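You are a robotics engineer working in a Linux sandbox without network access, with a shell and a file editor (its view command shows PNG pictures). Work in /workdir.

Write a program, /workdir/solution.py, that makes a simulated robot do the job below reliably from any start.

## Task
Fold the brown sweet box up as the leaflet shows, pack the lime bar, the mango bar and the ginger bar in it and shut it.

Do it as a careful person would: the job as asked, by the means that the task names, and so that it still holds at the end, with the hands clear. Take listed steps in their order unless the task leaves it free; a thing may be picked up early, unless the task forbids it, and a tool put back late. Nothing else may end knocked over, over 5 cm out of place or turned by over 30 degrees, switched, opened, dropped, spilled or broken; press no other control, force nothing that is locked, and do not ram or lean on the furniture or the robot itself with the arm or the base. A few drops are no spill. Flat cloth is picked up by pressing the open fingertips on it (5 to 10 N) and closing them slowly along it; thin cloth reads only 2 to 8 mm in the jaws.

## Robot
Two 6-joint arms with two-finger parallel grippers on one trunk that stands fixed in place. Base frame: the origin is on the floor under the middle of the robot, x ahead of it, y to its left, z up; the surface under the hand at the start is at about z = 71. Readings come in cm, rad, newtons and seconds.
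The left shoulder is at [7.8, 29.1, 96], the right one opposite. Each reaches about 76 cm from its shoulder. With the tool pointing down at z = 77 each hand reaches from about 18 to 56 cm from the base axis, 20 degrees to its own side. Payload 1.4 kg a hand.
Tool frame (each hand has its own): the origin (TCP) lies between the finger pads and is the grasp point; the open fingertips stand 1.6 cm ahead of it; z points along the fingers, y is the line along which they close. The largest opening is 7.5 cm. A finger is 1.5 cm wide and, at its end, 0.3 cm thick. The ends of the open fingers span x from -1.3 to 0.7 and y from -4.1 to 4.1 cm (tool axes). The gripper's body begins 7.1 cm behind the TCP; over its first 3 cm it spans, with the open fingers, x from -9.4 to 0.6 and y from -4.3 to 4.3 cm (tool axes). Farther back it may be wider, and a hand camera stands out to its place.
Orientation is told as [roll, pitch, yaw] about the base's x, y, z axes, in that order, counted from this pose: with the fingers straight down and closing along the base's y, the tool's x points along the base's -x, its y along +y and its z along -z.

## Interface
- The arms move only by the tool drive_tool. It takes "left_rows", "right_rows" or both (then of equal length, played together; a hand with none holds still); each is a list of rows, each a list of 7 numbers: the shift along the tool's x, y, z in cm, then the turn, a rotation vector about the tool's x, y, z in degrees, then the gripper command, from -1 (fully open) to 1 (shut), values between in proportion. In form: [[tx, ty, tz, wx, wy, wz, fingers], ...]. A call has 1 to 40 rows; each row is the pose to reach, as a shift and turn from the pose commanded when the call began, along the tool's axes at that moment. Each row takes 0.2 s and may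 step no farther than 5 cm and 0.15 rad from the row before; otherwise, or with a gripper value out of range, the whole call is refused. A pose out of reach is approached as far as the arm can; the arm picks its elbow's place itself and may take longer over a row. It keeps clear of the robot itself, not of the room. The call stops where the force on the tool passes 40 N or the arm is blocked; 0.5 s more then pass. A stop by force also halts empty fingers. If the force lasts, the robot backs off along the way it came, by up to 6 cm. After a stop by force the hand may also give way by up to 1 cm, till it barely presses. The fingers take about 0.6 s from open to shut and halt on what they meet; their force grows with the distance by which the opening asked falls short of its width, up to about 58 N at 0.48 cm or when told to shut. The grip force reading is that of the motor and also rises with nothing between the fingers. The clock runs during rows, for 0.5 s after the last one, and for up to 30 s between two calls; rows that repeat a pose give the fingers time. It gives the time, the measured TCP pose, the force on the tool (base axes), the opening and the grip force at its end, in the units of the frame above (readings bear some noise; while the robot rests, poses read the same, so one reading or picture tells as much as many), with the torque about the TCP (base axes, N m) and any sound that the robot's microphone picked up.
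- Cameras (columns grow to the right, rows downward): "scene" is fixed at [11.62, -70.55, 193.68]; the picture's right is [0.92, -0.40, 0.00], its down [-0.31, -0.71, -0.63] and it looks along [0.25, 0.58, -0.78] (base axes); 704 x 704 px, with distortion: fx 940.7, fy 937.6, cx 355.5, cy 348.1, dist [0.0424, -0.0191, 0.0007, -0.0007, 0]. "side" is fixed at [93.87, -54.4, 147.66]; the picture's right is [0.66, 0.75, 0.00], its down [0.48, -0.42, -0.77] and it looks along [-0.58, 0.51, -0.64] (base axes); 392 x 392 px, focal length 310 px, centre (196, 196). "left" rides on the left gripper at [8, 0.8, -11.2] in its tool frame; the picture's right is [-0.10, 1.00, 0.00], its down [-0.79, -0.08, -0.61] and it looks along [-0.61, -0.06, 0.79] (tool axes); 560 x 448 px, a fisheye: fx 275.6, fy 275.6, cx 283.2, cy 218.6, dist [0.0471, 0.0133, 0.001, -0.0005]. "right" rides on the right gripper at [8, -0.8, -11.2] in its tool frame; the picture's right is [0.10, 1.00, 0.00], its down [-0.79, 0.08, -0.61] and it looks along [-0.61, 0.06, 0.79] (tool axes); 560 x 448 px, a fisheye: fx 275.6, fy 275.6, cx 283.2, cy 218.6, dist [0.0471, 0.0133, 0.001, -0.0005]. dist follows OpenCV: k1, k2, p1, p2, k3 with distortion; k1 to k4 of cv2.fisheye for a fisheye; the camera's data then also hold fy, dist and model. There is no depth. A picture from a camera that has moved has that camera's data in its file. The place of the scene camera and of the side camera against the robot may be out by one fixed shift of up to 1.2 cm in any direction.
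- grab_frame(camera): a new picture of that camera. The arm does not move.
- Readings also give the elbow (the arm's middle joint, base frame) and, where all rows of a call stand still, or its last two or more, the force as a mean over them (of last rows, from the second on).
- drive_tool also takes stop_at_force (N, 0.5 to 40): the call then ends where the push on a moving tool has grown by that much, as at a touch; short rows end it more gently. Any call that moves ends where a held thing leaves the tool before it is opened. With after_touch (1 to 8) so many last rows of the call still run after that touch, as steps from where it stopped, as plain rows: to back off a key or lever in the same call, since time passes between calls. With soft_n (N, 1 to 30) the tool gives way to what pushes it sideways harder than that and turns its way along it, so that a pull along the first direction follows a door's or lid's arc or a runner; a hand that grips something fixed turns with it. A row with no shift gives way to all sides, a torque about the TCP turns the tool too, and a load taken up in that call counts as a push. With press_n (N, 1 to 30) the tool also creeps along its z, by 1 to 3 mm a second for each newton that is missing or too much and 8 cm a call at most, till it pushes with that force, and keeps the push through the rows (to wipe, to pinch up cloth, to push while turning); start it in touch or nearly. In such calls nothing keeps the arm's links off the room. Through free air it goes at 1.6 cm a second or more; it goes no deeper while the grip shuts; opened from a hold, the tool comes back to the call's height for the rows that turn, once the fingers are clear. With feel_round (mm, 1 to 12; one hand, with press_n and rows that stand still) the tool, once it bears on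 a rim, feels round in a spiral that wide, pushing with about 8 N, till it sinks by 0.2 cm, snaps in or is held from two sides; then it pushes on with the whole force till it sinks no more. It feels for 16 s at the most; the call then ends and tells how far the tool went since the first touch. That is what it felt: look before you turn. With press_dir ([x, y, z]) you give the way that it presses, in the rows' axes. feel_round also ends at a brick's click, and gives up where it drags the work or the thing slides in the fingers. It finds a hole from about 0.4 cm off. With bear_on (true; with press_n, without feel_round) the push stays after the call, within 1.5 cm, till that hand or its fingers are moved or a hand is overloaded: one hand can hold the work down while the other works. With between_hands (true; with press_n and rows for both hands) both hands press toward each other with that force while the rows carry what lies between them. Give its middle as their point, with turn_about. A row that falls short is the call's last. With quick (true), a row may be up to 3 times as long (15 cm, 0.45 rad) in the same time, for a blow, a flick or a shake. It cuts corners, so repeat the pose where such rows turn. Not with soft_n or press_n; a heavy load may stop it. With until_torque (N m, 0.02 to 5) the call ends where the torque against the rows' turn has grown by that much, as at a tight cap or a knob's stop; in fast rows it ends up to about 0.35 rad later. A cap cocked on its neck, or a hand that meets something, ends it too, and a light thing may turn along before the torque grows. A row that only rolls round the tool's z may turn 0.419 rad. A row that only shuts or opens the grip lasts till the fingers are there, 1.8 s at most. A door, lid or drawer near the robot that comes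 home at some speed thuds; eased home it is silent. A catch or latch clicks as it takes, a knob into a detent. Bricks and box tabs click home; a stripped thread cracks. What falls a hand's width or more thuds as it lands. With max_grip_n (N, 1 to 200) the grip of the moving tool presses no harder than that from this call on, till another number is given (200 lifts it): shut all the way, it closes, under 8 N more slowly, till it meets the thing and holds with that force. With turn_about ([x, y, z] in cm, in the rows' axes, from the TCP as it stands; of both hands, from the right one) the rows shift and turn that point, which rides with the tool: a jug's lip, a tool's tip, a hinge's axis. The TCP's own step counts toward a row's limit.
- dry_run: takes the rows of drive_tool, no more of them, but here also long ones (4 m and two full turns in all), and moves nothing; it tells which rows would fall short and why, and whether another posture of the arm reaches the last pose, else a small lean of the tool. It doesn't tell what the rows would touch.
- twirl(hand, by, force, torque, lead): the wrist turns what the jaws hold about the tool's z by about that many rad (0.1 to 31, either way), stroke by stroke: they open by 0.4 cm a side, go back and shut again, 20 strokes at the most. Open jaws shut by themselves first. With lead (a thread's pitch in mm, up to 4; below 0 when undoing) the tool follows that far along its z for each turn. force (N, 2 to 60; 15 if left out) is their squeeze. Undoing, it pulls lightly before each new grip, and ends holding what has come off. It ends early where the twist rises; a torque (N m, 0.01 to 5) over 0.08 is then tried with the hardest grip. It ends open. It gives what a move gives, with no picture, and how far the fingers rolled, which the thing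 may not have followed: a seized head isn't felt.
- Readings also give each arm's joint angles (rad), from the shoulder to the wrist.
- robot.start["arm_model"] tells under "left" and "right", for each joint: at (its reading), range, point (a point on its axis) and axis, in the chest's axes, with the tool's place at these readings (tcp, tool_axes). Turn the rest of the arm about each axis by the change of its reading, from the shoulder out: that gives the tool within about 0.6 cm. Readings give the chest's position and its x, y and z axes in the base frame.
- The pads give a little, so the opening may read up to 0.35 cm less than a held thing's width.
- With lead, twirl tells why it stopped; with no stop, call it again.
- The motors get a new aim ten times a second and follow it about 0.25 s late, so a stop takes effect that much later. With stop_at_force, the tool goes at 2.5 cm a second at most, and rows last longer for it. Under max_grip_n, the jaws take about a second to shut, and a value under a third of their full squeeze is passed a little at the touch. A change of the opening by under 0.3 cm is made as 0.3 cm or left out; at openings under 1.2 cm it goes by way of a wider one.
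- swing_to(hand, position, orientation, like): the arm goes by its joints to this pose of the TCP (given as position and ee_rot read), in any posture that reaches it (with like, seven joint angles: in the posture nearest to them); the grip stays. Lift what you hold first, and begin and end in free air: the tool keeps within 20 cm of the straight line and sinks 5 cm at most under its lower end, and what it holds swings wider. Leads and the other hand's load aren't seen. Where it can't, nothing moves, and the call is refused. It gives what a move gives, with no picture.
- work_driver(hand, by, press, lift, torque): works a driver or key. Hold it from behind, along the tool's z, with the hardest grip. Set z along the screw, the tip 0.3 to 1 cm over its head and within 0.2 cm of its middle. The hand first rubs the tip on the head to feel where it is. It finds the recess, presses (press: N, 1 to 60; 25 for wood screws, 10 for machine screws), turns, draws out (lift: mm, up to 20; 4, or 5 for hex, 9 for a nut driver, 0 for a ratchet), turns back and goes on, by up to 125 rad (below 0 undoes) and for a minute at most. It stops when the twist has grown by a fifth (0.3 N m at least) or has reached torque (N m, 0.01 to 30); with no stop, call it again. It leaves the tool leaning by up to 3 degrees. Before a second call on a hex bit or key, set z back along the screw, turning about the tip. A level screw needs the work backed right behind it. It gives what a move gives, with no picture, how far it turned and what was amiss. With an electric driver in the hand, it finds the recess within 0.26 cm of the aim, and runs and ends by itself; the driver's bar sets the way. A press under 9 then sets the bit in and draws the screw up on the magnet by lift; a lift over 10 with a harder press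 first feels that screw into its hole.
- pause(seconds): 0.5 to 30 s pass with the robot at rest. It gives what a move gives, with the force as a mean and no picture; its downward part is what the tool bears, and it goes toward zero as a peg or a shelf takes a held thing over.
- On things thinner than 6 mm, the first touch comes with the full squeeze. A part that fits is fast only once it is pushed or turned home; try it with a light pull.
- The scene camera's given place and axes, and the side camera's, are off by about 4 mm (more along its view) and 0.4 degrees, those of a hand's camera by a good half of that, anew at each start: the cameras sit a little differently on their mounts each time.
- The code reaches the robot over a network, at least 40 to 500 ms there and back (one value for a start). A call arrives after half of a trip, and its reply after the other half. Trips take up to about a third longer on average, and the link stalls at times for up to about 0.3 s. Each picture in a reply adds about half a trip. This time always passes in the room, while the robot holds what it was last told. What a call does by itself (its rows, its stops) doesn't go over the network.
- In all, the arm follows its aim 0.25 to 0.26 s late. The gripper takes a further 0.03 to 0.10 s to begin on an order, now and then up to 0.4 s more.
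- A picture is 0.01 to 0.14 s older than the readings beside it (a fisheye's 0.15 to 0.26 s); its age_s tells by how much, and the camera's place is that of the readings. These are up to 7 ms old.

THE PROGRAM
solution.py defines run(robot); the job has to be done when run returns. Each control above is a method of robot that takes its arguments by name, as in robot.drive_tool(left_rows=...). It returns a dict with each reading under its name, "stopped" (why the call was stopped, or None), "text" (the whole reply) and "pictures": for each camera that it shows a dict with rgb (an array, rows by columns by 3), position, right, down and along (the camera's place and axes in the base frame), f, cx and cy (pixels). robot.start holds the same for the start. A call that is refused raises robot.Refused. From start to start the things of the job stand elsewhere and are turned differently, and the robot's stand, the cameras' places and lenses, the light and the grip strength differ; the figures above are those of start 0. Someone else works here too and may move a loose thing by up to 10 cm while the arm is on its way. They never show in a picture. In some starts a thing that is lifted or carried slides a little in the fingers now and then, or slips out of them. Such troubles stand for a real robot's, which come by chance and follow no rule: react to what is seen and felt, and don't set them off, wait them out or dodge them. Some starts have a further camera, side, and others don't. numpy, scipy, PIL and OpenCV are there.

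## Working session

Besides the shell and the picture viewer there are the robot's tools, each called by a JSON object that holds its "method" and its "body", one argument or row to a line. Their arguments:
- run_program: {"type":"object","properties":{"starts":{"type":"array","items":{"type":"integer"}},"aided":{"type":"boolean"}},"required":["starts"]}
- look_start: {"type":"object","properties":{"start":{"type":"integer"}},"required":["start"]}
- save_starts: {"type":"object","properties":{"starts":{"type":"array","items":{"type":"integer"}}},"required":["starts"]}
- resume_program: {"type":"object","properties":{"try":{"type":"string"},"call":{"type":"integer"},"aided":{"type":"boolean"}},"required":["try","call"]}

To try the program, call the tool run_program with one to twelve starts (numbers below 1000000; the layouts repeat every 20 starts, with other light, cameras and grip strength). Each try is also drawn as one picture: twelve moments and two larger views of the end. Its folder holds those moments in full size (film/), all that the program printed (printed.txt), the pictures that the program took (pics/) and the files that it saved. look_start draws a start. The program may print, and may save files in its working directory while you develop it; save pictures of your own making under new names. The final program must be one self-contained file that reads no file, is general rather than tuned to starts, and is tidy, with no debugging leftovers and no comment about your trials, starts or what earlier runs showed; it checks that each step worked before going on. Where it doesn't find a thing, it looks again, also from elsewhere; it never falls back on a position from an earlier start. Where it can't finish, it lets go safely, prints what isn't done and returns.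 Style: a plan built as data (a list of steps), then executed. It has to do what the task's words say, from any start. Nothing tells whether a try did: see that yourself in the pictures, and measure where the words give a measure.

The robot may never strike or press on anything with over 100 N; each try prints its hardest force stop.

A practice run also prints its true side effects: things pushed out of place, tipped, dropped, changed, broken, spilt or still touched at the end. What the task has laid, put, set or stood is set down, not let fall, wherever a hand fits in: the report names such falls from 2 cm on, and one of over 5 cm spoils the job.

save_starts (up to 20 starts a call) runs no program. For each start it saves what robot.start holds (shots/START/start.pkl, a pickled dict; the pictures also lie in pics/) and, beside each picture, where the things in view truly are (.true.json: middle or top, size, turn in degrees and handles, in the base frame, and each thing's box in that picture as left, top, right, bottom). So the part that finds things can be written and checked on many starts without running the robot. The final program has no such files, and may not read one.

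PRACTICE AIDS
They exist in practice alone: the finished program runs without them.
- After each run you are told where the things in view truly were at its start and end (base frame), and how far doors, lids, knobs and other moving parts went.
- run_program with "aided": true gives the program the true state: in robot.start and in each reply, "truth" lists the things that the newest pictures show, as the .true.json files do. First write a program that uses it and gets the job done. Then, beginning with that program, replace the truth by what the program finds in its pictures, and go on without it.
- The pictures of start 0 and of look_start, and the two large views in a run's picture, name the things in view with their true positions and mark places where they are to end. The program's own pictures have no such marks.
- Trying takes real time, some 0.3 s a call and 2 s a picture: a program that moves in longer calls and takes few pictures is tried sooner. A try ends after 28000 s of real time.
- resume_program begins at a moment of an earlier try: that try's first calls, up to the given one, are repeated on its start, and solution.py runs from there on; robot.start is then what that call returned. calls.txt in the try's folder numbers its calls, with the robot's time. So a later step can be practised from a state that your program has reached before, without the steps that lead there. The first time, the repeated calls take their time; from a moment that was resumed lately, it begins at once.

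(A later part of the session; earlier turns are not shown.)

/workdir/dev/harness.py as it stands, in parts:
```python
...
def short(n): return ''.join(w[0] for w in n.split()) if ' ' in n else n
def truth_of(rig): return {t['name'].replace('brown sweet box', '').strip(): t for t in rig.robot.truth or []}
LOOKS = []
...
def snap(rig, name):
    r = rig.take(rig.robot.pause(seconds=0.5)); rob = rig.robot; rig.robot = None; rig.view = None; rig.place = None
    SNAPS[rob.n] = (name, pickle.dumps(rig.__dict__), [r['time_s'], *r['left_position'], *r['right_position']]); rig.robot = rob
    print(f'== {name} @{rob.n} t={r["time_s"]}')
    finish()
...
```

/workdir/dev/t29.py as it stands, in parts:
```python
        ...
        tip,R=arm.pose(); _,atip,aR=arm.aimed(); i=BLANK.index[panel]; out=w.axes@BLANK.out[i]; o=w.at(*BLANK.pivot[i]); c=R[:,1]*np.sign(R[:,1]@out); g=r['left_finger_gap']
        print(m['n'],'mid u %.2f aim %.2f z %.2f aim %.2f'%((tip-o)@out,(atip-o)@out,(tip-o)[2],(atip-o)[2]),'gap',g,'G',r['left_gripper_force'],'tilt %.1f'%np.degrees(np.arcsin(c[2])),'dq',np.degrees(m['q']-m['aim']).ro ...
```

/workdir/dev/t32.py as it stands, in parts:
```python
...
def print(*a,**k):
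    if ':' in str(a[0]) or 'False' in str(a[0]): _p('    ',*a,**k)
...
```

```bash
cd /workdir && cat > dev/tr.py <<'EOF'
#!/usr/bin/env python3
"""tr.py RUNDIR a b [panels] : per call truth of creases and readings"""
import sys,pickle,numpy as np
d=pickle.load(open(f'/workdir/runs/{sys.argv[1]}/dev.pkl','rb')); a,b=int(sys.argv[2]),int(sys.argv[3])
want=(sys.argv[4] if len(sys.argv)>4 else 'fw,wt,iw').split(',')
def short(n): return ''.join(w[0] for w in n.split()) if ' ' in n else n
for n,name,k,r in d['log']:
    if not a<=n<=b: continue
    T={short(t['name'].replace('brown sweet box','').strip()):t for t in r.get('truth') or []}
    h=[x[0] for x in k if x.endswith('_rows')]
    s=' '.join(f"{p} {T[p].get('now')}" for p in want if p in T)
    bx=T.get(''); 
    if 'left_position' not in r: print(n,name,s); continue
    print(n,name[:5],*h,s,'| L',np.round(r['left_position'],1),np.round(r['left_wrist_force']).astype(int),'R',np.round(r['right_position'],1),np.round(r['right_wrist_force']).astype(int),'gap',r['right_finger_gap'],'G',r['right_gripper_force'],(r.get('stopped') or '')[:40],r.get('heard',''), bx and (np.round(bx['centre'],1).tolist(),bx['yaw']))
EOF
python3 dev/tr.py 072_start2 666 674;echo; python3 dev/tr.py 072_start2 691 697; echo;python3 dev/tr.py 072_start2 714 720;echo; python3 dev/tr.py 072_start4 506 512;echo; python3 dev/tr.py 072_start9 557 563;echo; python3 dev/tr.py 072_start9 579 586
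```

```text
666 drive l fw 89.5 wt 54.5 iw 106.1 | L [44.4  4.3 79.4] [-1  3 23] R [37.1  5.7 76.7] [-3 -3  2] gap 2.2 G 1.4   ([40.6, 11.2, 73.2], -13.0)
667 drive l fw 89.2 wt 83.8 iw 80.1 | L [44.3  4.5 79. ] [ 0  2 24] R [37.1  5.7 76.7] [-2 -2  3] gap 2.18 G 1.4   ([40.6, 11.2, 73.2], -13.0)
668 drive l fw 88.8 wt 85.3 iw 78.5 | L [44.2  4.5 79. ] [ 0  0 24] R [37.   5.7 76.7] [-2 -3  2] gap 2.18 G 0.7   ([40.7, 11.2, 73.2], -13.0)
669 drive r fw 88.9 wt 62.5 iw 103.5 | L [44.2  4.3 79.8] [2 0 1] R [37.2  5.6 76.7] [ 0 -1  0] gap 1.78 G 1.7 stopped in row 5 (right hand): the held   ([40.8, 11.3, 73.2], -14.0)
670 drive r fw 89.0 wt 62.4 iw 104.1 | L [44.4  4.5 79.7] [ 2 -1  0] R [36.8  5.8 76.7] [-1 -3  0] gap 1.78 G 0.7   ([40.6, 11.3, 73.2], -15.0)
671 drive r fw 90.2 wt 65.2 iw 114.6 | L [44.4  4.5 79.7] [1 0 1] R [36.6  5.  76.8] [ 0  2 -1] gap 0.86 G 30.6   ([40.0, 11.2, 73.2], -12.0)
672 drive l fw 90.2 wt 65.2 iw 114.6 | L [47.2  2.7 89.3] [ 5 -2 -1] R [36.6  5.  76.8] [0 1 0] gap 0.86 G 30.7   ([40.0, 11.2, 73.2], -12.0)
673 drive l fw 90.2 wt 65.1 iw 114.7 | L [47.1  6.  94.1] [0 0 0] R [36.6  5.  76.8] [ 0  1 -1] gap 0.86 G 30.9   ([40.0, 11.2, 73.2], -12.0)
674 drive r fw 90.2 wt 65.0 iw 114.8 | L [47.1  6.  94.1] [ 1  0 -1] R [36.7  5.3 77. ] [-1 -1  1] gap 0.86 G 31.1   ([40.2, 11.4, 73.4], -12.0)

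691 drive l fw 88.5 wt 88.8 iw 73.6 | L [43.9  4.4 79.2] [ 0  2 25] R [36.7  5.8 77. ] [ 0 -2  1] gap 2.2 G 0.4   ([40.1, 11.4, 73.2], -12.0)
692 drive l fw 88.6 wt 89.2 iw 73.0 | L [43.8  4.5 79.1] [ 0  2 26] R [36.7  5.8 77. ] [-2 -2  1] gap 2.2 G 0.2   ([40.1, 11.4, 73.2], -12.0)
693 drive r fw 88.8 wt 89.1 iw 73.0 | L [43.8  4.5 79.1] [-1  2 26] R [36.7  5.7 77. ] [0 0 0] gap 1.89 G 11.1   ([40.1, 11.4, 73.1], -12.0)
694 drive r fw 89.4 wt 74.7 iw 95.6 | L [43.8  4.5 79.2] [ 0  3 27] R [36.8  5.4 76.9] [-1 -2  0] gap 1.34 G 28.2   ([40.1, 11.4, 73.1], -12.0)
695 drive l fw 90.0 wt 70.1 iw 110.0 | L [43.8  4.5 79.9] [ 5 -3  0] R [36.6  5.2 77. ] [ 2  5 -2] gap 0.88 G 28.0   ([40.1, 11.3, 73.2], -12.0)
696 drive l fw 90.0 wt 70.1 iw 110.0 | L [44.4  6.6 85.5] [-1  0 -1] R [36.6  5.2 77. ] [1 2 0] gap 0.88 G 28.3   ([40.0, 11.3, 73.2], -12.0)
697 drive r fw 90.0 wt 70.1 iw 110.0 | L [44.4  6.6 85.5] [0 0 0] R [36.8  5.4 77.2] [ 0  0 -1] gap 0.9 G 11.6   ([40.2, 11.6, 73.4], -12.0)

714 drive l fw 88.6 wt 89.9 iw 72.1 | L [44.   4.9 79.1] [ 0  2 25] R [37.   6.  77.3] [-1 -1  1] gap 2.18 G 0.0   ([40.3, 11.7, 73.2], -12.0)
715 drive l fw 88.6 wt 90.4 iw 71.3 | L [44.  5. 79.] [-1  2 25] R [37.   6.  77.3] [ 0 -1  0] gap 2.18 G 0.1   ([40.3, 11.7, 73.2], -12.0)
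716 drive r fw 88.7 wt 90.7 iw 71.0 | L [44.  5. 79.] [-1  3 26] R [37.   5.9 77.2] [0 0 0] gap 1.85 G 4.3   ([40.3, 11.7, 73.1], -12.0)
717 drive r fw 88.7 wt 80.5 iw 86.6 | L [43.9  5.  79.1] [ 0  2 27] R [37.   5.7 77.3] [ 0 -2 -2] gap 1.43 G 28.6   ([40.3, 11.7, 73.1], -12.0)
718 drive l fw 90.0 wt 70.5 iw 109.5 | L [44.1  4.8 79.8] [ 2 -1  0] R [36.8  5.3 77.4] [-1 -2  0] gap 0.88 G 26.5   ([40.1, 11.5, 73.2], -12.0)
719 drive l fw 89.9 wt 70.6 iw 109.5 | L [44.5  7.2 85.3] [-1  0 -1] R [36.8  5.3 77.4] [ 0 -1  0] gap 0.88 G 26.5   ([40.1, 11.5, 73.2], -12.0)
720 drive r fw 89.9 wt 70.6 iw 109.4 | L [44.5  7.2 85.3] [ 0 -1 -1] R [36.9  5.6 77.4] [-1 -1 -1] gap 0.9 G 11.4   ([40.3, 11.7, 73.2], -12.0)

506 drive l fw 88.6 wt 83.2 iw 82.4 | L [43.9  3.8 79.1] [ 0  2 26] R [35.6  6.  76.6] [-1 -1  1] gap 2.17 G 0.2   ([39.9, 11.0, 73.1], -11.0)
507 drive l fw 88.6 wt 83.2 iw 82.4 | L [43.9  3.8 79.1] [-1  1 27] R [35.6  6.  76.6] [ 0 -3  1] gap 2.17 G 0.2   ([39.9, 11.0, 73.1], -11.0)
508 drive r fw 90.6 wt 78.1 iw 87.5 | L [43.9  3.9 79.2] [ 0  2 26] R [35.6  6.1 76.6] [0 0 1] gap 1.89 G 13.2   ([39.9, 11.0, 73.1], -11.0)
509 drive r fw 90.4 wt 71.2 iw 108.9 | L [43.9  3.8 79.2] [ 0  2 27] R [35.6  5.6 76.6] [-2 -2  0] gap 0.88 G 27.9   ([39.9, 11.0, 73.2], -11.0)
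510 drive l fw 90.5 wt 71.2 iw 108.9 | L [43.8  3.7 79.9] [-3  1 -1] R [35.6  5.6 76.6] [-1 -2  2] gap 0.88 G 27.6   ([39.9, 11.0, 73.2], -11.0)
511 drive l fw 90.5 wt 71.1 iw 109.0 | L [44.6  6.  85.7] [ 0 -1  0] R [35.6  5.6 76.6] [-2 -1  1] gap 0.88 G 27.8   ([39.9, 11.0, 73.2], -11.0)
512 drive r fw 90.4 wt 71.0 iw 109.1 | L [44.6  6.  85.7] [-1  0 -1] R [35.6  5.9 76.7] [-2 -1  1] gap 0.91 G 12.2   ([40.1, 11.2, 73.2], -11.0)

557 drive l fw 88.5 wt 85.3 iw 78.8 | L [44.2  4.1 79.2] [-1  2 24] R [34.1  6.6 77. ] [0 0 1] gap 2.18 G 0.2   ([40.0, 10.8, 73.2], -8.0)
558 drive l fw 88.5 wt 85.7 iw 78.3 | L [44.2  4.1 79.2] [-2  2 26] R [34.1  6.6 77. ] [ 0 -1  1] gap 2.18 G 0.0   ([40.0, 10.8, 73.2], -8.0)
559 drive r fw 89.1 wt 84.0 iw 80.4 | L [44.2  4.2 79.2] [-1  2 25] R [34.2  6.5 77. ] [0 2 1] gap 1.91 G 12.0   ([40.0, 10.8, 73.1], -8.0)
560 drive r fw 90.0 wt 70.6 iw 109.5 | L [44.2  4.2 79.3] [ 0  2 26] R [34.2  6.  77. ] [ 2  4 -1] gap 0.88 G 29.6   ([40.0, 10.8, 73.2], -8.0)
561 drive l fw 90.0 wt 70.4 iw 109.7 | L [44.5  3.9 80.3] [ 7 -2 -1] R [34.2  6.  77. ] [0 2 0] gap 0.88 G 29.2   ([40.0, 10.8, 73.2], -8.0)
562 drive l fw 90.0 wt 70.4 iw 109.7 | L [45.   6.4 85.8] [ 2 -2  0] R [34.2  6.  77. ] [0 1 0] gap 0.88 G 29.8   ([40.0, 10.8, 73.2], -8.0)
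563 drive r fw 90.0 wt 70.3 iw 109.7 | L [45.   6.4 85.8] [ 0 -1  0] R [34.2  6.  77.1] [-1 -1  1] gap 0.9 G 11.0   ([40.0, 10.8, 73.2], -8.0)

579 drive l fw 88.5 wt 86.7 iw 76.8 | L [44.2  4.1 79.1] [-1  2 25] R [34.2  6.2 77.2] [ 0 -1  1] gap 2.2 G 0.0   ([40.0, 10.5, 73.2], -8.0)
580 drive l fw 88.5 wt 87.0 iw 76.3 | L [44.1  4.1 79. ] [-1  1 25] R [34.2  6.2 77.2] [ 0 -1  0] gap 2.2 G 0.1   ([40.0, 10.5, 73.2], -8.0)
581 drive r fw 89.4 wt 83.4 iw 95.7 | L [44.1  4.  79.7] [2 0 0] R [34.1  5.7 77.2] [ 0  0 -1] gap 1.8 G 0.1 stopped in row 5 (right hand): the held  click, click ([40.1, 10.5, 73.2], -9.0)
582 drive r fw 89.4 wt 83.4 iw 95.7 | L [44.2  4.2 79.6] [1 0 0] R [34.2  6.3 77.3] [ 1 -2  0] gap 1.8 G 0.1   ([40.1, 10.5, 73.2], -9.0)
583 drive r fw 89.7 wt 82.8 iw 97.7 | L [44.2  4.2 79.6] [1 0 0] R [34.3  5.9 77.2] [0 1 1] gap 0.88 G 30.8   ([40.0, 10.6, 73.2], -9.0)
584 drive l fw 89.8 wt 82.8 iw 97.7 | L [47.1  2.4 89. ] [ 0  0 -2] R [34.2  5.9 77.2] [0 0 0] gap 0.88 G 30.8   ([40.0, 10.6, 73.2], -9.0)
585 drive l fw 89.8 wt 82.8 iw 97.7 | L [46.9  5.9 93.8] [ 1  0 -1] R [34.2  5.9 77.2] [0 1 0] gap 0.88 G 30.9   ([40.0, 10.6, 73.2], -9.0)
586 drive r fw 89.6 wt 82.7 iw 97.8 | L [46.9  5.9 93.8] [ 0  0 -1] R [34.3  6.1 77.3] [-1 -1  0] gap 0.88 G 30.6   ([40.1, 10.8, 73.3], -9.0)
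```

```bash
cd /workdir && for s in 0 3 16; do echo "##### $s"; dev/st.sh 072_start$s roll | head -34 | cut -c1-170; done
```

```text
##### 0

== roll @447 t=1006.6
 #453l (40.5 18.1 -10) iw 71/69
 l. l. hold l tip [0.4 3.61 0.66] gap 0.0 r. force [-0.74 -1.7 1.79] miss [-0.15 -0.16 0.02] #473 true {iw: 95.2, fw: 62.6}
 force [-1.23 0.09 2.64] miss [-0. 0.08 0.19] #476 true {iw: 87.1, fw: 70.8}
 force [-1.3 0.12 3.07] miss [0. 0.13 0.21] #477 true {iw: 84.9, fw: 83.0}
 force [-0.91 2.1 -1.03] miss [0.17 0.18 -0.01] #479 true {iw: 85.8, fw: 82.5}
 force [-0.07 3.05 -7.39] miss [0.05 -0.26 -0.17] #483 true {iw: 89.1, fw: 90.8, lfe: 99.3, rfe: 99.4}
 #484 STOP r-left force [-2.44 -6.38 -4.44] miss [-0.56 -0.55 -0.09] #489 true {wt: 4.5, iw: 117.7, fw: 75.3, rs: 90.4, ls: 89.7
 #490 STOP row 5 (right hand): arm was blocked (hand on something outside) #492 STOP row 14 (right hand): arm was blocked (hand on something outside) force [-3.43 6.76 -2
 force [0.94 2.21 -0.02] miss [-0.53 -0.04 -0.05] #499 true {iw: 134.6, wt: 4.0, rfe: 82.1}
 force [-1.1 2.04 -3.31] miss [-0.42 -0.38 -0.36] #503 true {iw: 136.5, wt: 4.4, rfe: 82.1}
 #504 STOP r-left force [-3.23 -2.84 -6.99] miss [-0.56 -1.31 -0.32] #509 true {iw: 150.0, rfe: 82.1}
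 rolled r tip [0.56 -5.44 1.92] gap 1.19 #509 true {iw: 150.0, rfe: 82.1}
 force [-1.67 3.34 -1.44] miss [0.02 0.67 0.08] #514 true {iw: 114.6, rfe: 82.1}
 force [-2.39 3.03 -1.04] miss [-0.41 0.64 -0.12] #516 true {iw: 114.9, rfe: 82.1}
 pinch r tip [-2.99 -8.51 1.89] gap 0.28 #517 true {iw: 93.8, rfe: 82.1}
 #524 right hand out of reach, approached as far as arm can=row 4 (row 4: arm would meet robots body; short by  #530l WIDE (41.9 14.5 -11) rs 81/80 rfe 96/82 fw 53~6/13 w
 roll front wall into its slots: tabs of front wall do not click home #534l (41.8 14.5 -11) rfe 98/82 fw 53~7/13 wt 28~7/0 iw 78~7/87
 #537l (41.9 14.5 -11) rs 84/80 rfe 98/82 fw 53~7/13 wt 28~7/0 iw 78~7/87
 #545l (40.0 10.4 -10) rs 84/80 rfe 98/82 fw 53~7/13 wt 28~7/0 iw 78~7/87
 #548l (40.1 10.4 -10) rfe 99/82 fw 53~7/13 wt 28~7/0 iw 78~7/87
 hold l tip [0.23 3.93 0.63] gap 0.0 #553r (40.0 10.4 -10) rfe 99/82 fw 53~7/13 wt 28~7/0 iw 78~7/87
 force [1.34 -1.97 -0.15] miss [0.11 -0.11 0.04] #557 true {iw: 100.8, fw: 5.6, rfe: 82.1}
 force [1.51 0.12 -0.67] miss [0.15 0.17 0.1 ] #559 true {iw: 101.7, fw: 8.0, rfe: 82.1}
 force [1.67 0.05 -0.63] miss [0.11 0. 0.02] #560 true {iw: 105.2, fw: 13.4, rfe: 82.1, wt: 1.9}
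 force [1.37 -1.65 0.9 ] miss [0.07 0.08 0.05] #564 true {iw: 114.5, fw: 6.0, rfe: 82.1, wt: 2.4}
 force [1.37 -1.76 -1.74] miss [0.01 0.11 0.05] #565 true {iw: 122.5, rfe: 82.1, wt: 2.5}
 force [1.37 -1.86 -4.03] miss [0.01 0.1 -0. ] #566 true {iw: 129.2, rfe: 82.1, wt: 2.5}
 force [1.33 -1.04 -0.08] miss [0.19 0.44 0.39] #570 true {iw: 128.4, rfe: 82.1, wt: 3.0}
 force [2.11 -0.56 -1.41] miss [0.13 -0.11 -0.07] #573 true {iw: 125.4, fw: 15.7, rfe: 82.1, wt: 3.3}
 force [1.24 -0.01 -1.95] miss [0.11 0.11 0.03] #576 true {fw: 15.9, iw: 87.4, rfe: 82.3}
 force [0.95 -0.3 -1.58] miss [0.05 -0.04 -0.07] #578 true {fw: 15.9, iw: 87.4, rfe: 84.4}
 rolled r tip [-0.05 -6.71 1.67] gap 1.08 #578 true {fw: 15.9, iw: 87.4, rfe: 84.4}
##### 3

== roll @466 t=891.1
 l. l. l. hold l tip [0.19 3.6 0.65] gap 0.0 r. force [-0.2 3.29 -3.71] miss [-0.33 -0.44 -0.94] #493 true {iw: 81.8, fw: 75.6}
 force [-0.24 3.63 -3.55] miss [-0.29 -0.23 -0.75] #495 true {iw: 81.8, fw: 81.6}
 force [-0.29 3.63 -3.54] miss [-0.28 -0.21 -0.61] #496 true {iw: 77.0, fw: 90.2, rfe: 97.1, lfe: 95.6}
 force [-1.76 1.49 -7.37] miss [-0.43 -0.23 0.25] #500 true {iw: 82.0, fw: 91.2, rfe: 110.1, lfe: 110.5}
 force [-3.87 1.58 -12. ] miss [-0.42 -0.16 -0.28] #504 true {iw: 84.5, fw: 91.2, rfe: 110.9, lfe: 111.3}
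 force [-1.56 4.79 -15.9 ] miss [-0.36 -0.25 -0.99] #508 true {wt: 7.4, iw: 82.7, fw: 94.2, rfe: 117.4, lfe: 11
 force [-0.19 5.17 -15.84] miss [-0.34 -0.26 -1.83] #512 true {iw: 88.2, fw: 93.8, rfe: 116.9, lfe: 117.1, rs: 
 force [-0.04 4.67 -15.3 ] miss [-0.26 -0.42 -2.52] #515 true {iw: 95.3, fw: 93.3, rfe: 116.3, lfe: 116.3, rs: 
 force [-0.14 3.51 -13.68] miss [-0.26 -0.54 -2.97] #518 true {wt: -4.4, iw: 101.0, fw: 92.7, rfe: 115.6, lfe: 
 force [-0.35 2.32 -11.91] miss [-0.25 -0.71 -3.15] #521 true {iw: 100.1, fw: 92.2, rfe: 115.9, lfe: 115.7, rs:
 rolled r tip [0.25 -6.04 4.75] gap 2.56 #521 true {iw: 100.1, fw: 92.2, rfe: 115.9, lfe: 115.7, rs: 84.7, ls: 84.6}
 force [-0.15 0.87 -3.9 ] miss [-2.1 -0.68 -3.34] #524 true {iw: 98.6, fw: 91.6, lfe: 115.5, rfe: 115.6, rs: 85
 force [-1.15 0.87 -3.73] miss [-3.17 -0.63 -3.6 ] #527 true {iw: 99.3, fw: 91.5, lfe: 115.2, rfe: 115.4, rs: 8
 pinch r tip [0.45 -6.56 6.25] gap 0.0 #528 true {iw: 99.9, fw: 69.1}
 #538l (39.8 10.7 -10) ls 85/79 rs 82/80 fw 49/54 wt 20~4/1 iw 69~4/83
 roll front wall into its slots: tabs of front wall do not click home #542l (39.8 10.8 -10) ls 86/79 fw 49/54 wt 19~5/1 iw 69~4/83
 #545l (39.8 10.8 -10) ls 85/79 fw 49/54 wt 19~4/1 iw 69~3/83
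 hold l tip [0.13 3.49 0.64] gap 0.0 #550r (39.8 10.8 -10) fw 49/54 wt 19~4/1 iw 70~3/83
 force [-0.32 3.02 -3.8 ] miss [-0.38 -0.46 -0.96] #555 true {iw: 83.2, fw: 74.4}
 force [-0.34 3.63 -3.54] miss [-0.33 -0.23 -0.77] #557 true {iw: 83.2, fw: 80.7}
 force [-0.36 3.48 -3.61] miss [-0.27 -0.29 -0.66] #558 true {iw: 83.2, fw: 90.7, lfe: 91.2}
 force [-1.34 0.62 0.75] miss [0.22 0.4 0.56] #562 true {wt: 3.2, iw: 98.9, fw: 78.7}
 force [0.22 5.68 -5.12] miss [0.32 0.12 0.16] #566 true {wt: 2.6, iw: 99.0, fw: 84.9, lfe: 94.7, rfe: 97.1}
 force [2.16 7.99 -13.27] miss [0.29 -0.12 -0.46] #570 true {wt: 3.7, iw: 99.0, fw: 91.6, lfe: 102.9, rfe: 105.
 #574 STOP r-left force [1.33 4.28 -11.27] miss [0.06 0.17 0.99] #576 true {fw: 90.5, iw: 128.2, wt: 14.6, lfe: 89.9, rs: 86.1}
 #578 STOP r-left force [1.98 1.83 3.09] miss [0.31 0.53 1.06] #582 true {fw: 90.4, iw: 124.7, wt: 33.3, lfe: 89.9, rs: 87.1, ls
 #583 STOP r-left force [2.61 5.67 3.26] miss [-0.07 0.33 -0.14] #588 true {fw: 90.4, iw: 122.7, wt: 44.7, bw: 4.2, lfe: 89.9, r
 force [1.62 7.77 1.85] miss [-0.23 0.2 0.19] #592 true {fw: 90.5, iw: 121.2, wt: 53.7, lfe: 89.9, rs: 87.7, ls
 rolled r tip [0.23 -6.95 1.41] gap 1.18 #592 true {fw: 90.5, iw: 121.2, wt: 53.7, lfe: 89.9, rs: 87.7, ls: 87.7}
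 force [-3.85 0.39 -1. ] miss [-0.46 -0.14 -0.37] #597 true {iw: 122.3, fw: 90.4, wt: 42.0, lfe: 89.9, rs: 87.3
 force [-3.93 0.09 -0.74] miss [-0.87 -0.21 -0.48] #599 true {iw: 122.2, lfe: 89.9, fw: 90.4, wt: 43.1, ls: 87.
 pinch r tip [-2.46 -6.74 2.28] gap 1.28 #600 true {iw: 122.1, lfe: 89.9, fw: 90.5, wt: 49.9, ls: 87.6, rs: 87.6}
##### 16

== roll @417 t=821.0
 l. l. l. hold l tip [0.33 3.83 0.71] gap 0.0 r. force [0.33 2.8 -3.86] miss [-0.2 -0.57 -1.04] #443 true {iw: 85.3, fw: 77.3}
 force [-1. -0.33 1.83] miss [0.01 0.23 0.38] #447 true {iw: 91.1, fw: 71.2}
 force [-0.48 2.54 1.77] miss [0.16 0.16 0.21] #451 true {iw: 82.3, fw: 84.8, rfe: 91.7}
 force [-0.23 2.7 -1.25] miss [0.13 0.02 -0.08] #452 true {iw: 80.5, fw: 87.8, rfe: 94.8, lfe: 92.7}
 force [0.8 4.96 -8.13] miss [0.07 -0.08 -0.23] #456 true {iw: 85.9, fw: 92.2, rfe: 101.6, lfe: 99.2}
 force [1.29 6.57 -14.84] miss [0.13 -0.09 -0.9 ] #460 true {wt: 6.5, iw: 86.0, fw: 92.2, rfe: 102.8, lfe: 100.
 force [1.08 5.64 -15.51] miss [0.12 -0.09 -1.57] #463 true {wt: 4.7, iw: 92.7, fw: 91.9, rfe: 101.8, lfe: 99.9
 force [-0.46 4.49 -12.28] miss [-0.38 0.1 0.53] #467 true {iw: 125.4, fw: 90.5, wt: 28.2, rs: 86.6, ls: 86.6}
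 force [-3.12 2.83 -1.75] miss [-0.4 0.13 0.58] #471 true {iw: 122.7, fw: 90.5, wt: 44.6, rs: 87.3, ls: 87.3}
 force [-3.84 2.63 3.45] miss [-0.01 0.07 0.18] #474 true {iw: 121.5, fw: 90.5, wt: 53.2, rs: 87.6, ls: 87.6}
 rolled r tip [0.01 -6.82 1.42] gap 1.18 #474 true {iw: 121.5, fw: 90.5, wt: 53.2, rs: 87.6, ls: 87.6}
 force [-3.28 0.22 -2.28] miss [-0.08 -0.19 -0.36] #479 true {iw: 122.6, fw: 90.4, wt: 42.5, rs: 87.4, ls: 87.4
 #481 right hand out of reach, approached as far as arm can=row 1 (row 1: arm would meet robots body; short by  #482 right hand out of reach, approached as far as arm can
 pinch r tip [-3.72 -6.62 1.54] gap 1.27 #484 true {fw: 90.5, iw: 121.8, wt: 52.1, ls: 87.6, rs: 87.6}
 #489l (38.7 10.8 -11) ls 89/88 lfe 90/90 rs 88/88 fw 94/90 wt 56/59 iw 120/120
 roll front wall into its slots: left hand cannot reach top of front wall #491 right hand out of reach, approached as far as arm can=row 1 (row 1: arm would meet robots b
 #502l NOT SEEN WIDE (42.8 -0.9 -9) lfe 74/86 rs 75/83 fw 87/54 wt 57~3/30 iw 123~2/82
 #505l NOT SEEN (42.8 -0.9 -9) lfe 74/86 rs 75/83 fw 87/54 wt 57~3/30 iw 123~2/82
 #508l NOT SEEN WIDE (42.8 -0.9 -9) lfe 74/86 rs 75/83 fw 87/54 wt 57~3/30 iw 123~2/82
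 #511l (42.8 -1.0 -9) lfe 73/86 wt 57~2/30 iw 123~2/82
 #514l NOT SEEN WIDE (42.8 -1.0 -9) lfe 73/86 rs 75/83 rfe 91/86 fw 87/54 wt 57~2/30 iw 123~2/82
 #517l NOT SEEN (42.8 -1.0 -9) lfe 73/86 rs 75/83 rfe 91/86 fw 87/54 wt 57~2/30 iw 123~2/82
 #520l NOT SEEN WIDE (42.8 -1.0 -9) lfe 73/86 rs 75/83 rfe 91/86 fw 87/54 wt 57~2/30 iw 123~2/82
 #523l (42.8 -1.1 -9) lfe 73/86 wt 57~2/30 iw 122~2/82
 #526l NOT SEEN WIDE (42.8 -1.1 -9) lfe 73/86 rs 75/83 rfe 92/86 fw 86/54 wt 57~2/30 iw 122~2/82
 #529l (42.9 -1.1 -9) lfe 74/86 rs 74/83 rfe 92/86 fw 86/54 wt 58~2/30 iw 123~2/82
 #532l NOT SEEN (42.9 -1.1 -9) lfe 74/86 rs 74/83 rfe 92/86 fw 86/54 wt 58~2/30 iw 123~2/82
 #535l (42.9 -1.1 -9) lfe 74/86 rs 73/83 rfe 92/86 fw 86/54 wt 58~2/30 iw 123~2/82
 #538l NOT SEEN (42.9 -1.1 -9) lfe 74/86 rs 73/83 rfe 92/86 fw 86/54 wt 58~2/30 iw 123~2/82
 #541l (42.9 -1.1 -9) lfe 74/86 rs 73/83 rfe 92/86 fw 86/54 wt 58~2/30 iw 123~2/82
 roll front wall into its slots: box does not stay where it is seen #545l NOT SEEN (42.9 -1.1 -9) lfe 74~3/86 rs 73~3/83 rfe 92~3/86 fw 86~3/54 wt 58~4/30 iw 123~4/82
 #548l NOT SEEN WIDE (42.9 -1.1 -9) lfe 74~3/86 rs 73~3/83 rfe 92~3/86 fw 86~3/54 wt 58~4/30 iw 123~4/82
```

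```bash
cd /workdir && cat > dev/sides.py <<'EOF'
import sys,pickle,glob,numpy as np
def short(n): return ''.join(w[0] for w in n.split()) if ' ' in n else n
for f in sorted(glob.glob(f'/workdir/runs/{sys.argv[1]}*/dev.pkl')):
    d=pickle.load(open(f,'rb')); sn={n:v[0] for n,v in d['snaps'].items()}
    cur={}; mx={}; print(f.split('/')[3]); out=[]
    for n,name,k,r in d['log']:
        for t in r.get('truth') or []:
            s=short(t['name'].replace('brown sweet box','').strip())
            if 'now' in t: cur[s]=t['now']
        for s,e in (('ls',('lfe','lbe')),('rs',('rfe','rbe'))):
            if cur.get(s,0)>mx.get(s,(0,))[0]: mx[s]=(cur[s],[cur.get(x) for x in e])
        if n in sn and sn[n] in ('far','iw','lbe','lfe','up','roll'): out.append(f"{sn[n]}: {cur.get('ls')}/{cur.get('rs')}"+(f" ears {cur.get('lfe')}/{cur.get('rfe')}" if sn[n] in('roll','lbe') else '')+(f" iw {cur.get('iw')} fw {cur.get('fw')}" if sn[n]=='roll' else ''))
    print('  max',mx); print('  ',' | '.join(out))
EOF
python3 dev/sides.py 072
```

```text
072_start0
  max {'ls': (134.8, [-1.1, -1.1]), 'rs': (135.0, [-1.6, -1.6])}
   far: 79.5/0.0 | iw: 79.1/79.6 | lbe: 79.1/72.9 ears -1.0/-1.3 | lfe: 75.0/71.7 | up: 73.9/76.4 | roll: 73.9/76.4 ears 86.5/90.3 iw 69.2 fw 47.7
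072_start11
  max {'ls': (135.4, [-2.1, -2.1]), 'rs': (134.0, [-0.0, 0.0])}
   far: 79.7/0.0 | iw: 79.2/78.6 | lbe: 79.6/78.4 ears -1.1/-0.1 | lfe: 75.1/72.8 | up: 75.7/72.7
072_start16
  max {'ls': (135.8, [-2.8, -2.8]), 'rs': (134.7, [-1.0, -0.9])}
   far: 79.7/0.0 | iw: 79.5/79.3 | lbe: 79.5/75.1 ears -1.0/-0.9 | lfe: 74.1/72.5 | up: 75.8/74.7 | roll: 76.0/75.0 ears 86.1/86.9 iw 69.3 fw 50.4
072_start19
  max {'ls': (138.0, [-7.2, -7.2]), 'rs': (134.8, [-1.1, -1.0])}
   far: 81.1/0.0 | iw: 80.7/79.3 | lbe: 81.2/72.6 ears -0.2/-1.1 | lfe: 77.2/73.5 | up: 76.0/74.7 | roll: 76.0/74.7 ears 85.1/91.4 iw 71.2 fw 48.7
072_start2
  max {'ls': (136.8, [-4.8, -4.8]), 'rs': (134.7, [-1.0, -0.9])}
   far: 80.8/0.6 | iw: 80.7/79.1 | lbe: 80.7/75.0 ears -0.6/-1.0 | lfe: 76.5/72.8 | up: 75.7/74.5 | roll: 75.7/74.4 ears 85.2/87.6 iw 63.8 fw 45.2
072_start3
  max {'ls': (134.2, [-0.1, -0.1]), 'rs': (135.4, [-2.2, -2.1])}
   far: 79.0/0.0 | iw: 78.9/79.5 | lbe: 78.9/77.7 ears -0.2/-1.3 | lfe: 75.3/73.7 | up: 74.6/74.6 | roll: 75.0/74.9 ears 84.9/89.5 iw 66.9 fw 51.2
072_start4
  max {'ls': (134.8, [-1.1, -1.1]), 'rs': (135.0, [-1.4, -1.4])}
   far: 79.3/0.0 | iw: 79.3/79.3 | lbe: 79.2/74.2 ears -1.1/-1.3 | lfe: 74.9/72.4 | up: 74.3/75.2 | roll: 74.3/75.2 ears 82.8/88.0 iw 61.2 fw 50.1
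072_start9
  max {'ls': (136.6, [-4.4, -4.4]), 'rs': (134.7, [-0.9, -0.9])}
   far: 80.4/0.1 | iw: 80.3/79.3 | lbe: 80.3/72.3 ears -0.7/-1.0 | lfe: 74.6/71.2 | up: 75.2/74.0 | roll: 75.5/74.5 ears 84.7/89.7 iw 66.1 fw 52.1
```

```bash
cd /workdir && cat > dev/chg.py <<'EOF'
#!/usr/bin/env python3
"""chg.py RUNDIR from to panels [thr]: calls in which the creases changed"""
import sys,pickle,numpy as np
d=pickle.load(open(f'/workdir/runs/{sys.argv[1]}/dev.pkl','rb')); sn={v[0]:n for n,v in d['snaps'].items()}; ns={n:v[0] for n,v in d['snaps'].items()}
a=sn.get(sys.argv[2]) or int(sys.argv[2]); b=sn.get(sys.argv[3]) or int(sys.argv[3]); want=sys.argv[4].split(','); thr=float(sys.argv[5]) if len(sys.argv)>5 else 1
def short(n): return ''.join(w[0] for w in n.split()) if ' ' in n else n
last={}; o=[]
for n,name,k,r in d['log']:
    if not a<=n<=b: continue
    if n in ns: o.append(f'\n=={ns[n]}')
    T={short(t['name'].replace('brown sweet box','').strip()):t.get('now') for t in r.get('truth') or []}
    ch=[f'{p} {T[p]:.0f}' for p in want if T.get(p) is not None and abs(T[p]-last.get(p,999))>thr]
    for p in want:
        if T.get(p) is not None and abs(T[p]-last.get(p,999))>thr: last[p]=T[p]
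    if ch: o.append(f"#{n}{''.join(x[0] for x in k if x.endswith('_rows')) or name[0]} "+' '.join(ch)+';')
print(*o)
EOF
for s in 0 19 4; do python3 dev/chg.py 072_start$s iw up ls,rs,lbe,rbe,lfe,rfe 1.5; done; dev/st.sh 072_start4 far | tail -4 | cut -c1-900
```

```text
==iw #255p ls 79 rs 80 lbe -1 rbe -1 lfe -1 rfe -1; #289l rs 75; #291l rs 73; 
==surv 
==lbe #321l ls 83; #323l ls 80; #352l lbe 150; #354l ls 75 lbe 88; 
==rbe #362l rbe 132; #364l rbe 76; #371l rbe 144; #373l rbe 85; 
==lfe #391r ls 79 lfe 148; #393r ls 74 lfe 86; 
==rfe #401r rs 78 rfe 155; #403r rfe 90; 
==up

==iw #200p ls 81 rs 79 lbe -0 rbe -1 lfe -0 rfe -1; #254l rs 76; #256l rs 73; 
==surv #267l ls 84; #269l ls 81; 
==lbe #288l ls 79 lbe 149; #290l ls 77 lbe 86; 
==rbe #300l rs 85 rbe 123; #302l rs 74 rbe 71; #309l rbe 142; #311l rbe 83; 
==lfe #329r ls 80 lfe 147; #331r ls 76 lfe 85; 
==rfe #339r rfe 157; #341r rfe 91; 
==up

==iw #231p ls 79 rs 79 lbe -1 rbe -1 lfe -1 rfe -1; #289l rs 77; #291l rs 74; 
==surv 
==lbe #313l ls 77 lbe 148; #315l ls 75 lbe 86; 
==rbe #323l rs 84 rbe 124; #325l rs 74 rbe 72; #332l rbe 126; #334l rs 72 rbe 74; #341l rbe 150; #343l rbe 88; 
==lfe #361r ls 78 lfe 142; #363r ls 74 lfe 83; 
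==rfe #371r rs 76 rfe 151; #373r rfe 88; 
==up
 T-0.2/-0.0 [3.95 t-3 i-0.1 g3.7 G7 a38] [3.68 t-3 i-0.1 g3.4 G0 a41] [87.1 t-3 i-0.4 g0.2 G32 a86] #202l (39.1 17.8 -12) rs 51~3/49
 #205l (39.0 17.8 -12) rs 48/49
 l. l. [78 t-0 i-3.4 g4.5 G0 a74] [105 t30 i-3.1 g4.2 G0 a103] [121 t31 i-3.0 g2.6 G1 a123] [134 t31 i-2.9 g2.3 G2 a130] [141 t32 i-2.5 g1.9 G4 a135] [141 t32 i-2.5 g1.9 G4 a135] #230l (40.4 17.3 -11) rs 81/79
```

```bash
cd /workdir && dev/st.sh 072_start11 iw surv | cut -c1-700; dev/st.sh 072_start11 up | head -24 | cut -c1-250; python3 dev/chg.py 072_start11 iw 520 iw,wt,fw 3
```

```text
== iw @266 t=507.5
 l. T0.3/0.2 [4.45 t-3 i0.1 g4.5 G16 a0] [30 t27 i0.2 g4.4 G8 a26] #285l (39.1 17.5 -10) iw 9/10
 l. l. l. T0.3/0.2 [4.42 t-2 i-0.1 g4.3 G15 a11] [38.8 t28 i0.0 g4.2 G8 a39] #315l (40.4 17.5 -10) iw 17/18
 l. T0.2/0.1 [4.3 t-1 i-0.1 g4.1 G19 a21] #326 STOP l-left [40.8 t23 i0.2 g3.9 G6 a46] #335l (40.3 17.5 -9) rs 82/78 iw 22/24
 l. T-0.0/0.1 [4.15 t-2 i0.1 g3.9 G13 a26] [3.99 t-2 i0.1 g3.9 G15 a25] [3.87 t-2 i0.1 g3.9 G15 a26] [3.75 t-2 i0.1 g3.7 G20 a27] [59 t34 i0.1 g3.7 G18 a63] #362l (40.3 17.6 -9) rs 82/78 iw 28~2/35


== up @438 t=873.1
 r. r tip [-0.15 -12.93 0.46] gap 0.0 #444 true {iw: 55.6, wt: 7.4}
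 r. r. r tip [-0.14 -13.01 0.49] gap 0.0 #454 true {iw: 55.5, wt: 7.4}
 r. r. r tip [-0.21 -13.02 0.51] gap 0.0 #464 true {iw: 55.6, wt: 7.5}
 r. r. r tip [-0.22 -13.03 0.52] gap 0.0 #474 true {iw: 55.3, wt: 7.5}
 r. crease inner wall: inner wall does not stay folded l. l. hold l tip [-0.27 1.81 0.41] gap 0.0 r. r tip [-0.2 -12.98 0.48] gap 0.0 #497 true {iw: 55.5, wt: 7.3}
 r. r. r tip [-0.17 -13.08 0.52] gap 0.0 #507 true {iw: 56.6, wt: 7.6}
 r. r. r tip [-0.1 -13.09 0.48] gap 0.0 #517 true {iw: 56.1, wt: 7.4}
 r. r. r tip [-0.12 -13.13 0.49] gap 0.0 #527 true {iw: 56.1, wt: 7.5}
 r. crease inner wall: inner wall does not stay folded #538l (41.0 18.7 -8) rs 75/73
 l. #549l (40.0 17.8 -10) lfe 79/83 rs 76/73
 l. hold l tip [-0.29 1.76 0.4 ] gap 0.0 r. r tip [-0.17 -12.93 0.46] gap 0.0 #561 true {iw: 56.1, wt: 7.5}
 r. r. r tip [-0.28 -12.83 0.44] gap 0.0 #571 true {iw: 55.2, wt: 7.4}
 r. r. r tip [-0.28 -12.86 0.44] gap 0.0 #581 true {iw: 55.5, wt: 7.4}
 #585r (40.0 17.8 -10) lfe 79/83
 #588r (40.0 17.8 -10) lfe 79/83
 r tip [-0.17 -12.82 0.43] gap 0.0 #591 true {iw: 55.5, wt: 7.6}
 #595r (40.0 17.9 -10) lfe 79/83
 crease inner wall: inner wall does not stay folded GAVE UP at up

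==iw #266p iw -0 wt -0 fw 0; #274l iw 6; #275l iw 12; #276l iw 16; #277l iw 21 wt 3; #278l iw 26; #280l iw 10; #282l wt -0; #304l iw 18; #305l iw 23; #306l iw 29; #307l iw 34; #308l iw 39; #310l iw 18; #322l iw 22; #323l iw 28; #324l iw 34; #325l iw 40; #326l wt 7; #327l iw 46 wt 0; #329l iw 24; #348l iw 27; #349l iw 33; #350l iw 39; #351l iw 44; #352l iw 50; #353l iw 56; #354l iw 62; #357l iw 35; 
==surv 
==lbe 
==rbe 
==lfe 
==rfe 
==up #444r iw 56 wt 7; #446r iw 35 wt 1; #454r iw 56 wt 7; #456r iw 35 wt 1; #464r iw 56 wt 8; #466r iw 35 wt 1; #474r iw 55 wt 8; #476r iw 35 wt 1; #497r iw 56 wt 7; #499r iw 35 wt 1; #507r iw 57 wt 8; #509r iw 35 wt 1; #517r iw 56 wt 7; #519r iw 35 wt 1;
```

```bash
cd /workdir && dev/st.sh 072_start2 side far | cut -c1-600;  dev/st.sh 072_start3 side far | cut -c1-600
```

```text
== side @6 t=9.2
 l. l. l. l. T-0.1/-0.0 [4.53 t-3 i0.5 g4.4 G5 a0] [4.34 t-3 i0.5 g4.3 G14 a0] [36 t33 i0.6 g4.3 G10 a35] #43l (46.0 17.4 2) ls 20~2/16
 #46l (46.0 17.4 2) ls 15/16
 T-0.2/-0.2 #50 STOP row 2 (left hand): 40N [15.5 t-4 i-0.9 g5.3 G0 a17] #57l (46.8 17.4 3) ls 19/17
 l. T-0.3/-0.3 T0.0/0.3 T-0.3/-0.3 [4.37 t-3 i0.3 g4.1 G21 a17] [34.8 t16 i0.3 g4.1 G5 a36] l. l. T-0.3/-0.3 T-0.0/0.2 [4.39 t-3 i0.6 g4.1 G22 a17] [33.7 t16 i0.6 g4.1 G6 a35] l. l. T-0.3/-0.2 #101 STOP l-left [4.38 t-3 i0.3 g4.0 G0 a8] [3.95 t-2 i0.2 g3.8 G10 a8] [3.73 t-2 i0.2 g3.8 G20 a8] [49.7 t32 i0.3 g3.8 G18 a33] l. l. T-0.1/-0.1 [4.43 t-3 i0.1 g4.3 G27 a14] [46.8 t31 i0.3 g4.2 G12 a48] #140l (47.6 17.1 1) ls 27~3/25
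 l. T0.1/0.1 [4.16 t-3 i0.1 g4.0 G22 a25] [57.7 t31 i0.2 g3.9 G6 a60] #160l (47.8 17.0 0) ls 33~5/32
 #162l (47.8 17.0 0) ls 30~10/32
 l. T-0.0/-0.0 [3.92 t-4 i0.1 g3.6 G12 a34] [3.74 t-2 i0.2 g3.5 G10 a35] #173 STOP l-left [3.54 t-4 i-0.1 g3.1 G2 a34] #175 STOP row 8 (left hand): 40N [62.8 t-3 i-0.1 g2.2 G9 a47] #177 STOP l-left #184l (49.8 17.0 1) ls 32~6/25
 #186l (49.9 17.0 1) ls 24~17/25
 l. l. l. T-0.2/-0.4 T0.2/0.2 [4.14 t-3 i0.2 g3.9 G19 a26] [43.3 t16 i0.3 g3.9 G4 a46] #216l (45.6 17.3 -3) ls 31~3/34
 l. T-0.0/-0.1 [3.91 t-4 i-0.0 g3.7 G6 a35] #225 STOP l-left [3.62 t-3 i-0.1 g3.1 G2 a45] [87.3 t-2 i-0.2 g0.2 G31 a86] #235l (46.4 17.4 -3) ls 47~3/49
 l. [78 t1 i-2.7 g4.4 G0 a69] [105 t28 i-2.4 g3.3 G0 a104] [121 t27 i-2.3 g2.0 G1 a131] [134 t27 i-2.3 g1.9 G8 a136] [141 t27 i-2.3 g1.9 G7 a136] [141 t27 i-2.3 g1.9 G7 a136] #252l (46.4 17.5 -4) ls 83/81


== side @6 t=8.4
 l. T0.2/0.1 [4.53 t-4 i0.4 g4.5 G12 a0] [24 t22 i0.6 g4.4 G7 a24] #24l (44.7 17.2 -30) ls 6/8
 l. T-0.2/-0.2 [4.52 t-3 i-0.1 g4.5 G17 a8] [42.5 t34 i0.2 g4.3 G9 a46] #44l (44.8 17.1 -31) ls 24~3/23
 l. T-0.1/-0.1 [4.23 t-3 i-0.1 g4.1 G22 a23] [58.3 t35 i0.1 g4.0 G10 a61] #64l (44.8 17.1 -32) ls 34~3/33
 l. T-0.1/-0.0 [3.87 t-3 i-0.1 g3.7 G10 a34] #72 STOP row 1 (left hand): 40N [32.6 t-3 i-0.9 g5.0 G0 a33] l. l. T-0.2/-0.2 [3.75 t-4 i-0.2 g3.5 G6 a38] #87 STOP row 1 (left hand): 40N [35.2 t-2 i-1.1 g4.9 G0 a33] l. l. T-0.0/-0.1 [3.76 t-3 i-0.0 g3.5 G12 a34] #102 STOP row 1 (left hand): 40N [34.9 t-4 i-1.2 g5.3 G0 a33] l. l. T-0.2/-0.2 [3.71 t-4 i-0.2 g3.4 G7 a39] #117 STOP row 1 (left hand): 40N [36.1 t-4 i-1.3 g5.2 G0 a33] #124l (45.8 16.9 -33) ls 38~4/34
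 l. T-0.4/-0.4 T0.0/-0.1 [3.73 t-3 i-0.1 g3.6 G18 a32] [68.4 t31 i0.0 g3.5 G12 a68] #140 STOP row 1 (left hand): 40N l. l. T0.1/-0.1 #153 STOP l-left [3.8 t-4 i-0.5 g3.3 G2 a42] [87.3 t-2 i-0.6 g0.2 G34 a87] #163l (47.2 16.3 -32) ls 44~2/49
 l. [78 t0 i-3.1 g4.5 G0 a70] [105 t25 i-2.9 g3.6 G0 a101] [121 t24 i-2.9 g2.7 G0 a114] [134 t24 i-2.8 g2.1 G1 a134] [141 t24 i-2.8 g2.1 G1 a134] [141 t24 i-2.8 g2.1 G1 a134] #180l (47.2 16.2 -32) ls 81/79
```

```bash
cd /workdir && cat dev/lg.py; python3 dev/lg.py 072_start3 66 74 left; python3 dev/lg.py 072_start3 82 88 left;  python3 dev/lg.py 072_start2 47 51 left; python3 dev/lg.py 072_start2 170 176 left
```

```text
exec(open('/workdir/dev/lib.py').read())
d=load_run(sys.argv[1]); a,b=int(sys.argv[2]),int(sys.argv[3]); h=sys.argv[4] if len(sys.argv)>4 else 'left'
for n,name,k,r in d['log']:
    if a<=n<=b and h+'_position' in r: print(n,name[:5],len(k.get(h+'_rows',[])),'t',r['time_s'],r[h+'_position'],'F',r[h+'_wrist_force'],'T',r[h+'_torque'],r[h+'_finger_gap'],r[h+'_gripper_force'])
66 pause 0 t 117.3 [35.92, 22.28, 79.44] F [1.4, -0.8, -0.2] T [0.0, 0.03, 0.01] 5.15 0.0
68 drive 4 t 119.3 [35.75, 22.45, 75.25] F [0.3, -0.6, -0.1] T [0.04, -0.03, 0.01] 5.15 0.0
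69 drive 4 t 120.8 [35.83, 22.39, 74.71] F [-3.2, 0.6, 6.4] T [-0.17, -0.15, -0.05] 5.15 0.1
70 drive 10 t 123.4 [35.56, 22.23, 74.54] F [-1.6, -0.4, 20.0] T [-0.26, -0.46, 0.02] 5.15 0.0
71 drive 2 t 124.5 [36.12, 21.82, 74.55] F [-1.4, 1.3, 16.6] T [-0.11, -0.2, -0.05] 3.68 10.3
72 drive 1 t 125.4 [36.51, 22.07, 74.99] F [0.2, 0.2, 1.7] T [0.03, -0.01, 0.01] 3.52 0.0
73 drive 3 t 126.7 [36.31, 21.89, 74.7] F [-0.7, 1.1, 2.0] T [0.0, -0.01, -0.03] 5.02 0.1
74 drive 1 t 127.5 [36.29, 21.75, 74.74] F [-0.5, 0.0, 0.9] T [0.04, -0.01, -0.02] 5.02 0.0
83 drive 4 t 141.2 [35.95, 22.33, 75.26] F [-0.2, 0.1, 0.6] T [0.03, 0.01, 0.04] 5.09 0.0
84 drive 4 t 142.6 [36.25, 22.1, 74.7] F [-3.4, 1.6, 7.3] T [-0.16, -0.08, -0.04] 5.09 0.1
85 drive 10 t 145.2 [35.96, 21.99, 74.56] F [-1.1, 0.5, 16.6] T [-0.2, -0.41, 0.0] 5.09 0.0
86 drive 2 t 146.3 [36.55, 21.59, 74.57] F [-0.6, 2.1, 15.6] T [-0.12, -0.18, -0.06] 3.46 5.7
87 drive 1 t 147.9 [36.9, 21.9, 74.99] F [2.0, -0.5, 0.9] T [0.05, -0.03, 0.07] 3.42 1.1
88 drive 3 t 149.2 [36.8, 21.61, 74.74] F [-1.7, 0.8, 0.9] T [0.0, -0.02, -0.05] 4.9 0.0
47 drive 3 t 79.6 [34.75, 17.54, 75.5] F [-1.1, 0.6, 0.6] T [0.0, -0.01, 0.04] 5.61 0.0
48 drive 4 t 81.2 [35.16, 17.45, 74.69] F [-0.6, 0.9, 4.7] T [0.01, -0.16, 0.02] 5.59 0.2
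49 drive 12 t 84.3 [34.8, 17.81, 74.48] F [-1.6, -0.7, 23.7] T [-0.12, -0.69, 0.02] 5.59 0.0
50 drive 2 t 85.6 [35.71, 17.27, 75.08] F [-0.1, 0.0, 2.0] T [0.0, -0.02, -0.01] 3.83 0.4
51 drive 3 t 87.0 [35.74, 17.68, 74.97] F [0.0, 0.4, 0.9] T [-0.04, 0.01, 0.02] 5.32 0.1
170 drive 1 t 309.2 [37.2, 17.76, 74.56] F [-5.1, -1.5, 18.4] T [-0.05, -0.45, 0.02] 3.89 0.0
171 drive 2 t 310.9 [37.16, 17.79, 74.72] F [-2.2, -0.3, 17.6] T [-0.08, -0.31, -0.04] 3.48 10.5
172 drive 1 t 312.4 [37.38, 18.0, 74.56] F [-3.7, -0.2, 16.8] T [-0.16, -0.26, 0.04] 3.92 8.6
173 drive 2 t 314.0 [37.7, 17.54, 75.05] F [1.8, -1.2, 0.2] T [-0.07, -0.05, -0.02] 3.26 0.1
174 drive 4 t 315.6 [37.63, 17.77, 74.9] F [-4.6, -1.8, 17.7] T [-0.02, -0.42, 0.0] 3.1 2.3
175 drive 17 t 317.8 [38.11, 17.29, 75.74] F [0.1, -0.4, 5.1] T [0.03, -0.14, -0.03] 2.16 9.4
176 pause 0 t 322.6 [38.89, 17.23, 75.9] F [-0.3, 0.1, 4.4] T [0.02, -0.1, 0.02] 1.94 2.7
```

```bash
cd /workdir && ls runs/072_start2 runs/072_start2/film | head -30; cat runs/072_start2/printed.txt | tail -5; grep -h "STOP" runs/072_start*/out.txt | grep -v "left the tool" | cut -c1-150 | sed 's/#[0-9]*//' | sort | uniq -c; grep -n "40 N" runs/072_start3/calls.txt | head -3; sed -n 70,73p runs/072_start3/calls.txt | cut -c1-400
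```

```text
runs/072_start2:
calls.txt
dev.pkl
film
film.png
out.txt
pics
printed.txt
solution.py

runs/072_start2/film:
00_0s.png
01_49s.png
02_98s.png
03_164s.png
04_262s.png
05_408s.png
06_629s.png
07_774s.png
08_957s.png
09_1182s.png
10_1456s.png
11_1722s.png
real s 2478 cpu 87
      5     STOP row 1 (left hand): the force on the tool passed its limit at 40 N (the readings are from after the stop)
      1     STOP row 14 (right hand): the arm was blocked (hand on something outside)
      1     STOP row 16 (right hand): the arm was blocked (hand on something outside)
      1     STOP row 17 (right hand): the arm was blocked (hand on something outside)
      3     STOP row 2 (left hand): the force on the tool passed its limit at 40 N (the readings are from after the stop)
      1     STOP row 5 (right hand): the arm was blocked (hand on something outside)
      1     STOP row 8 (left hand): the arm was blocked (hand on something outside)
      1     STOP row 8 (left hand): the force on the tool passed its limit at 40 N (the readings are from after the stop)
70 123.4 s drive_tool
71 124.5 s drive_tool
72 125.4 s drive_tool
73 126.7 s drive_tool
```

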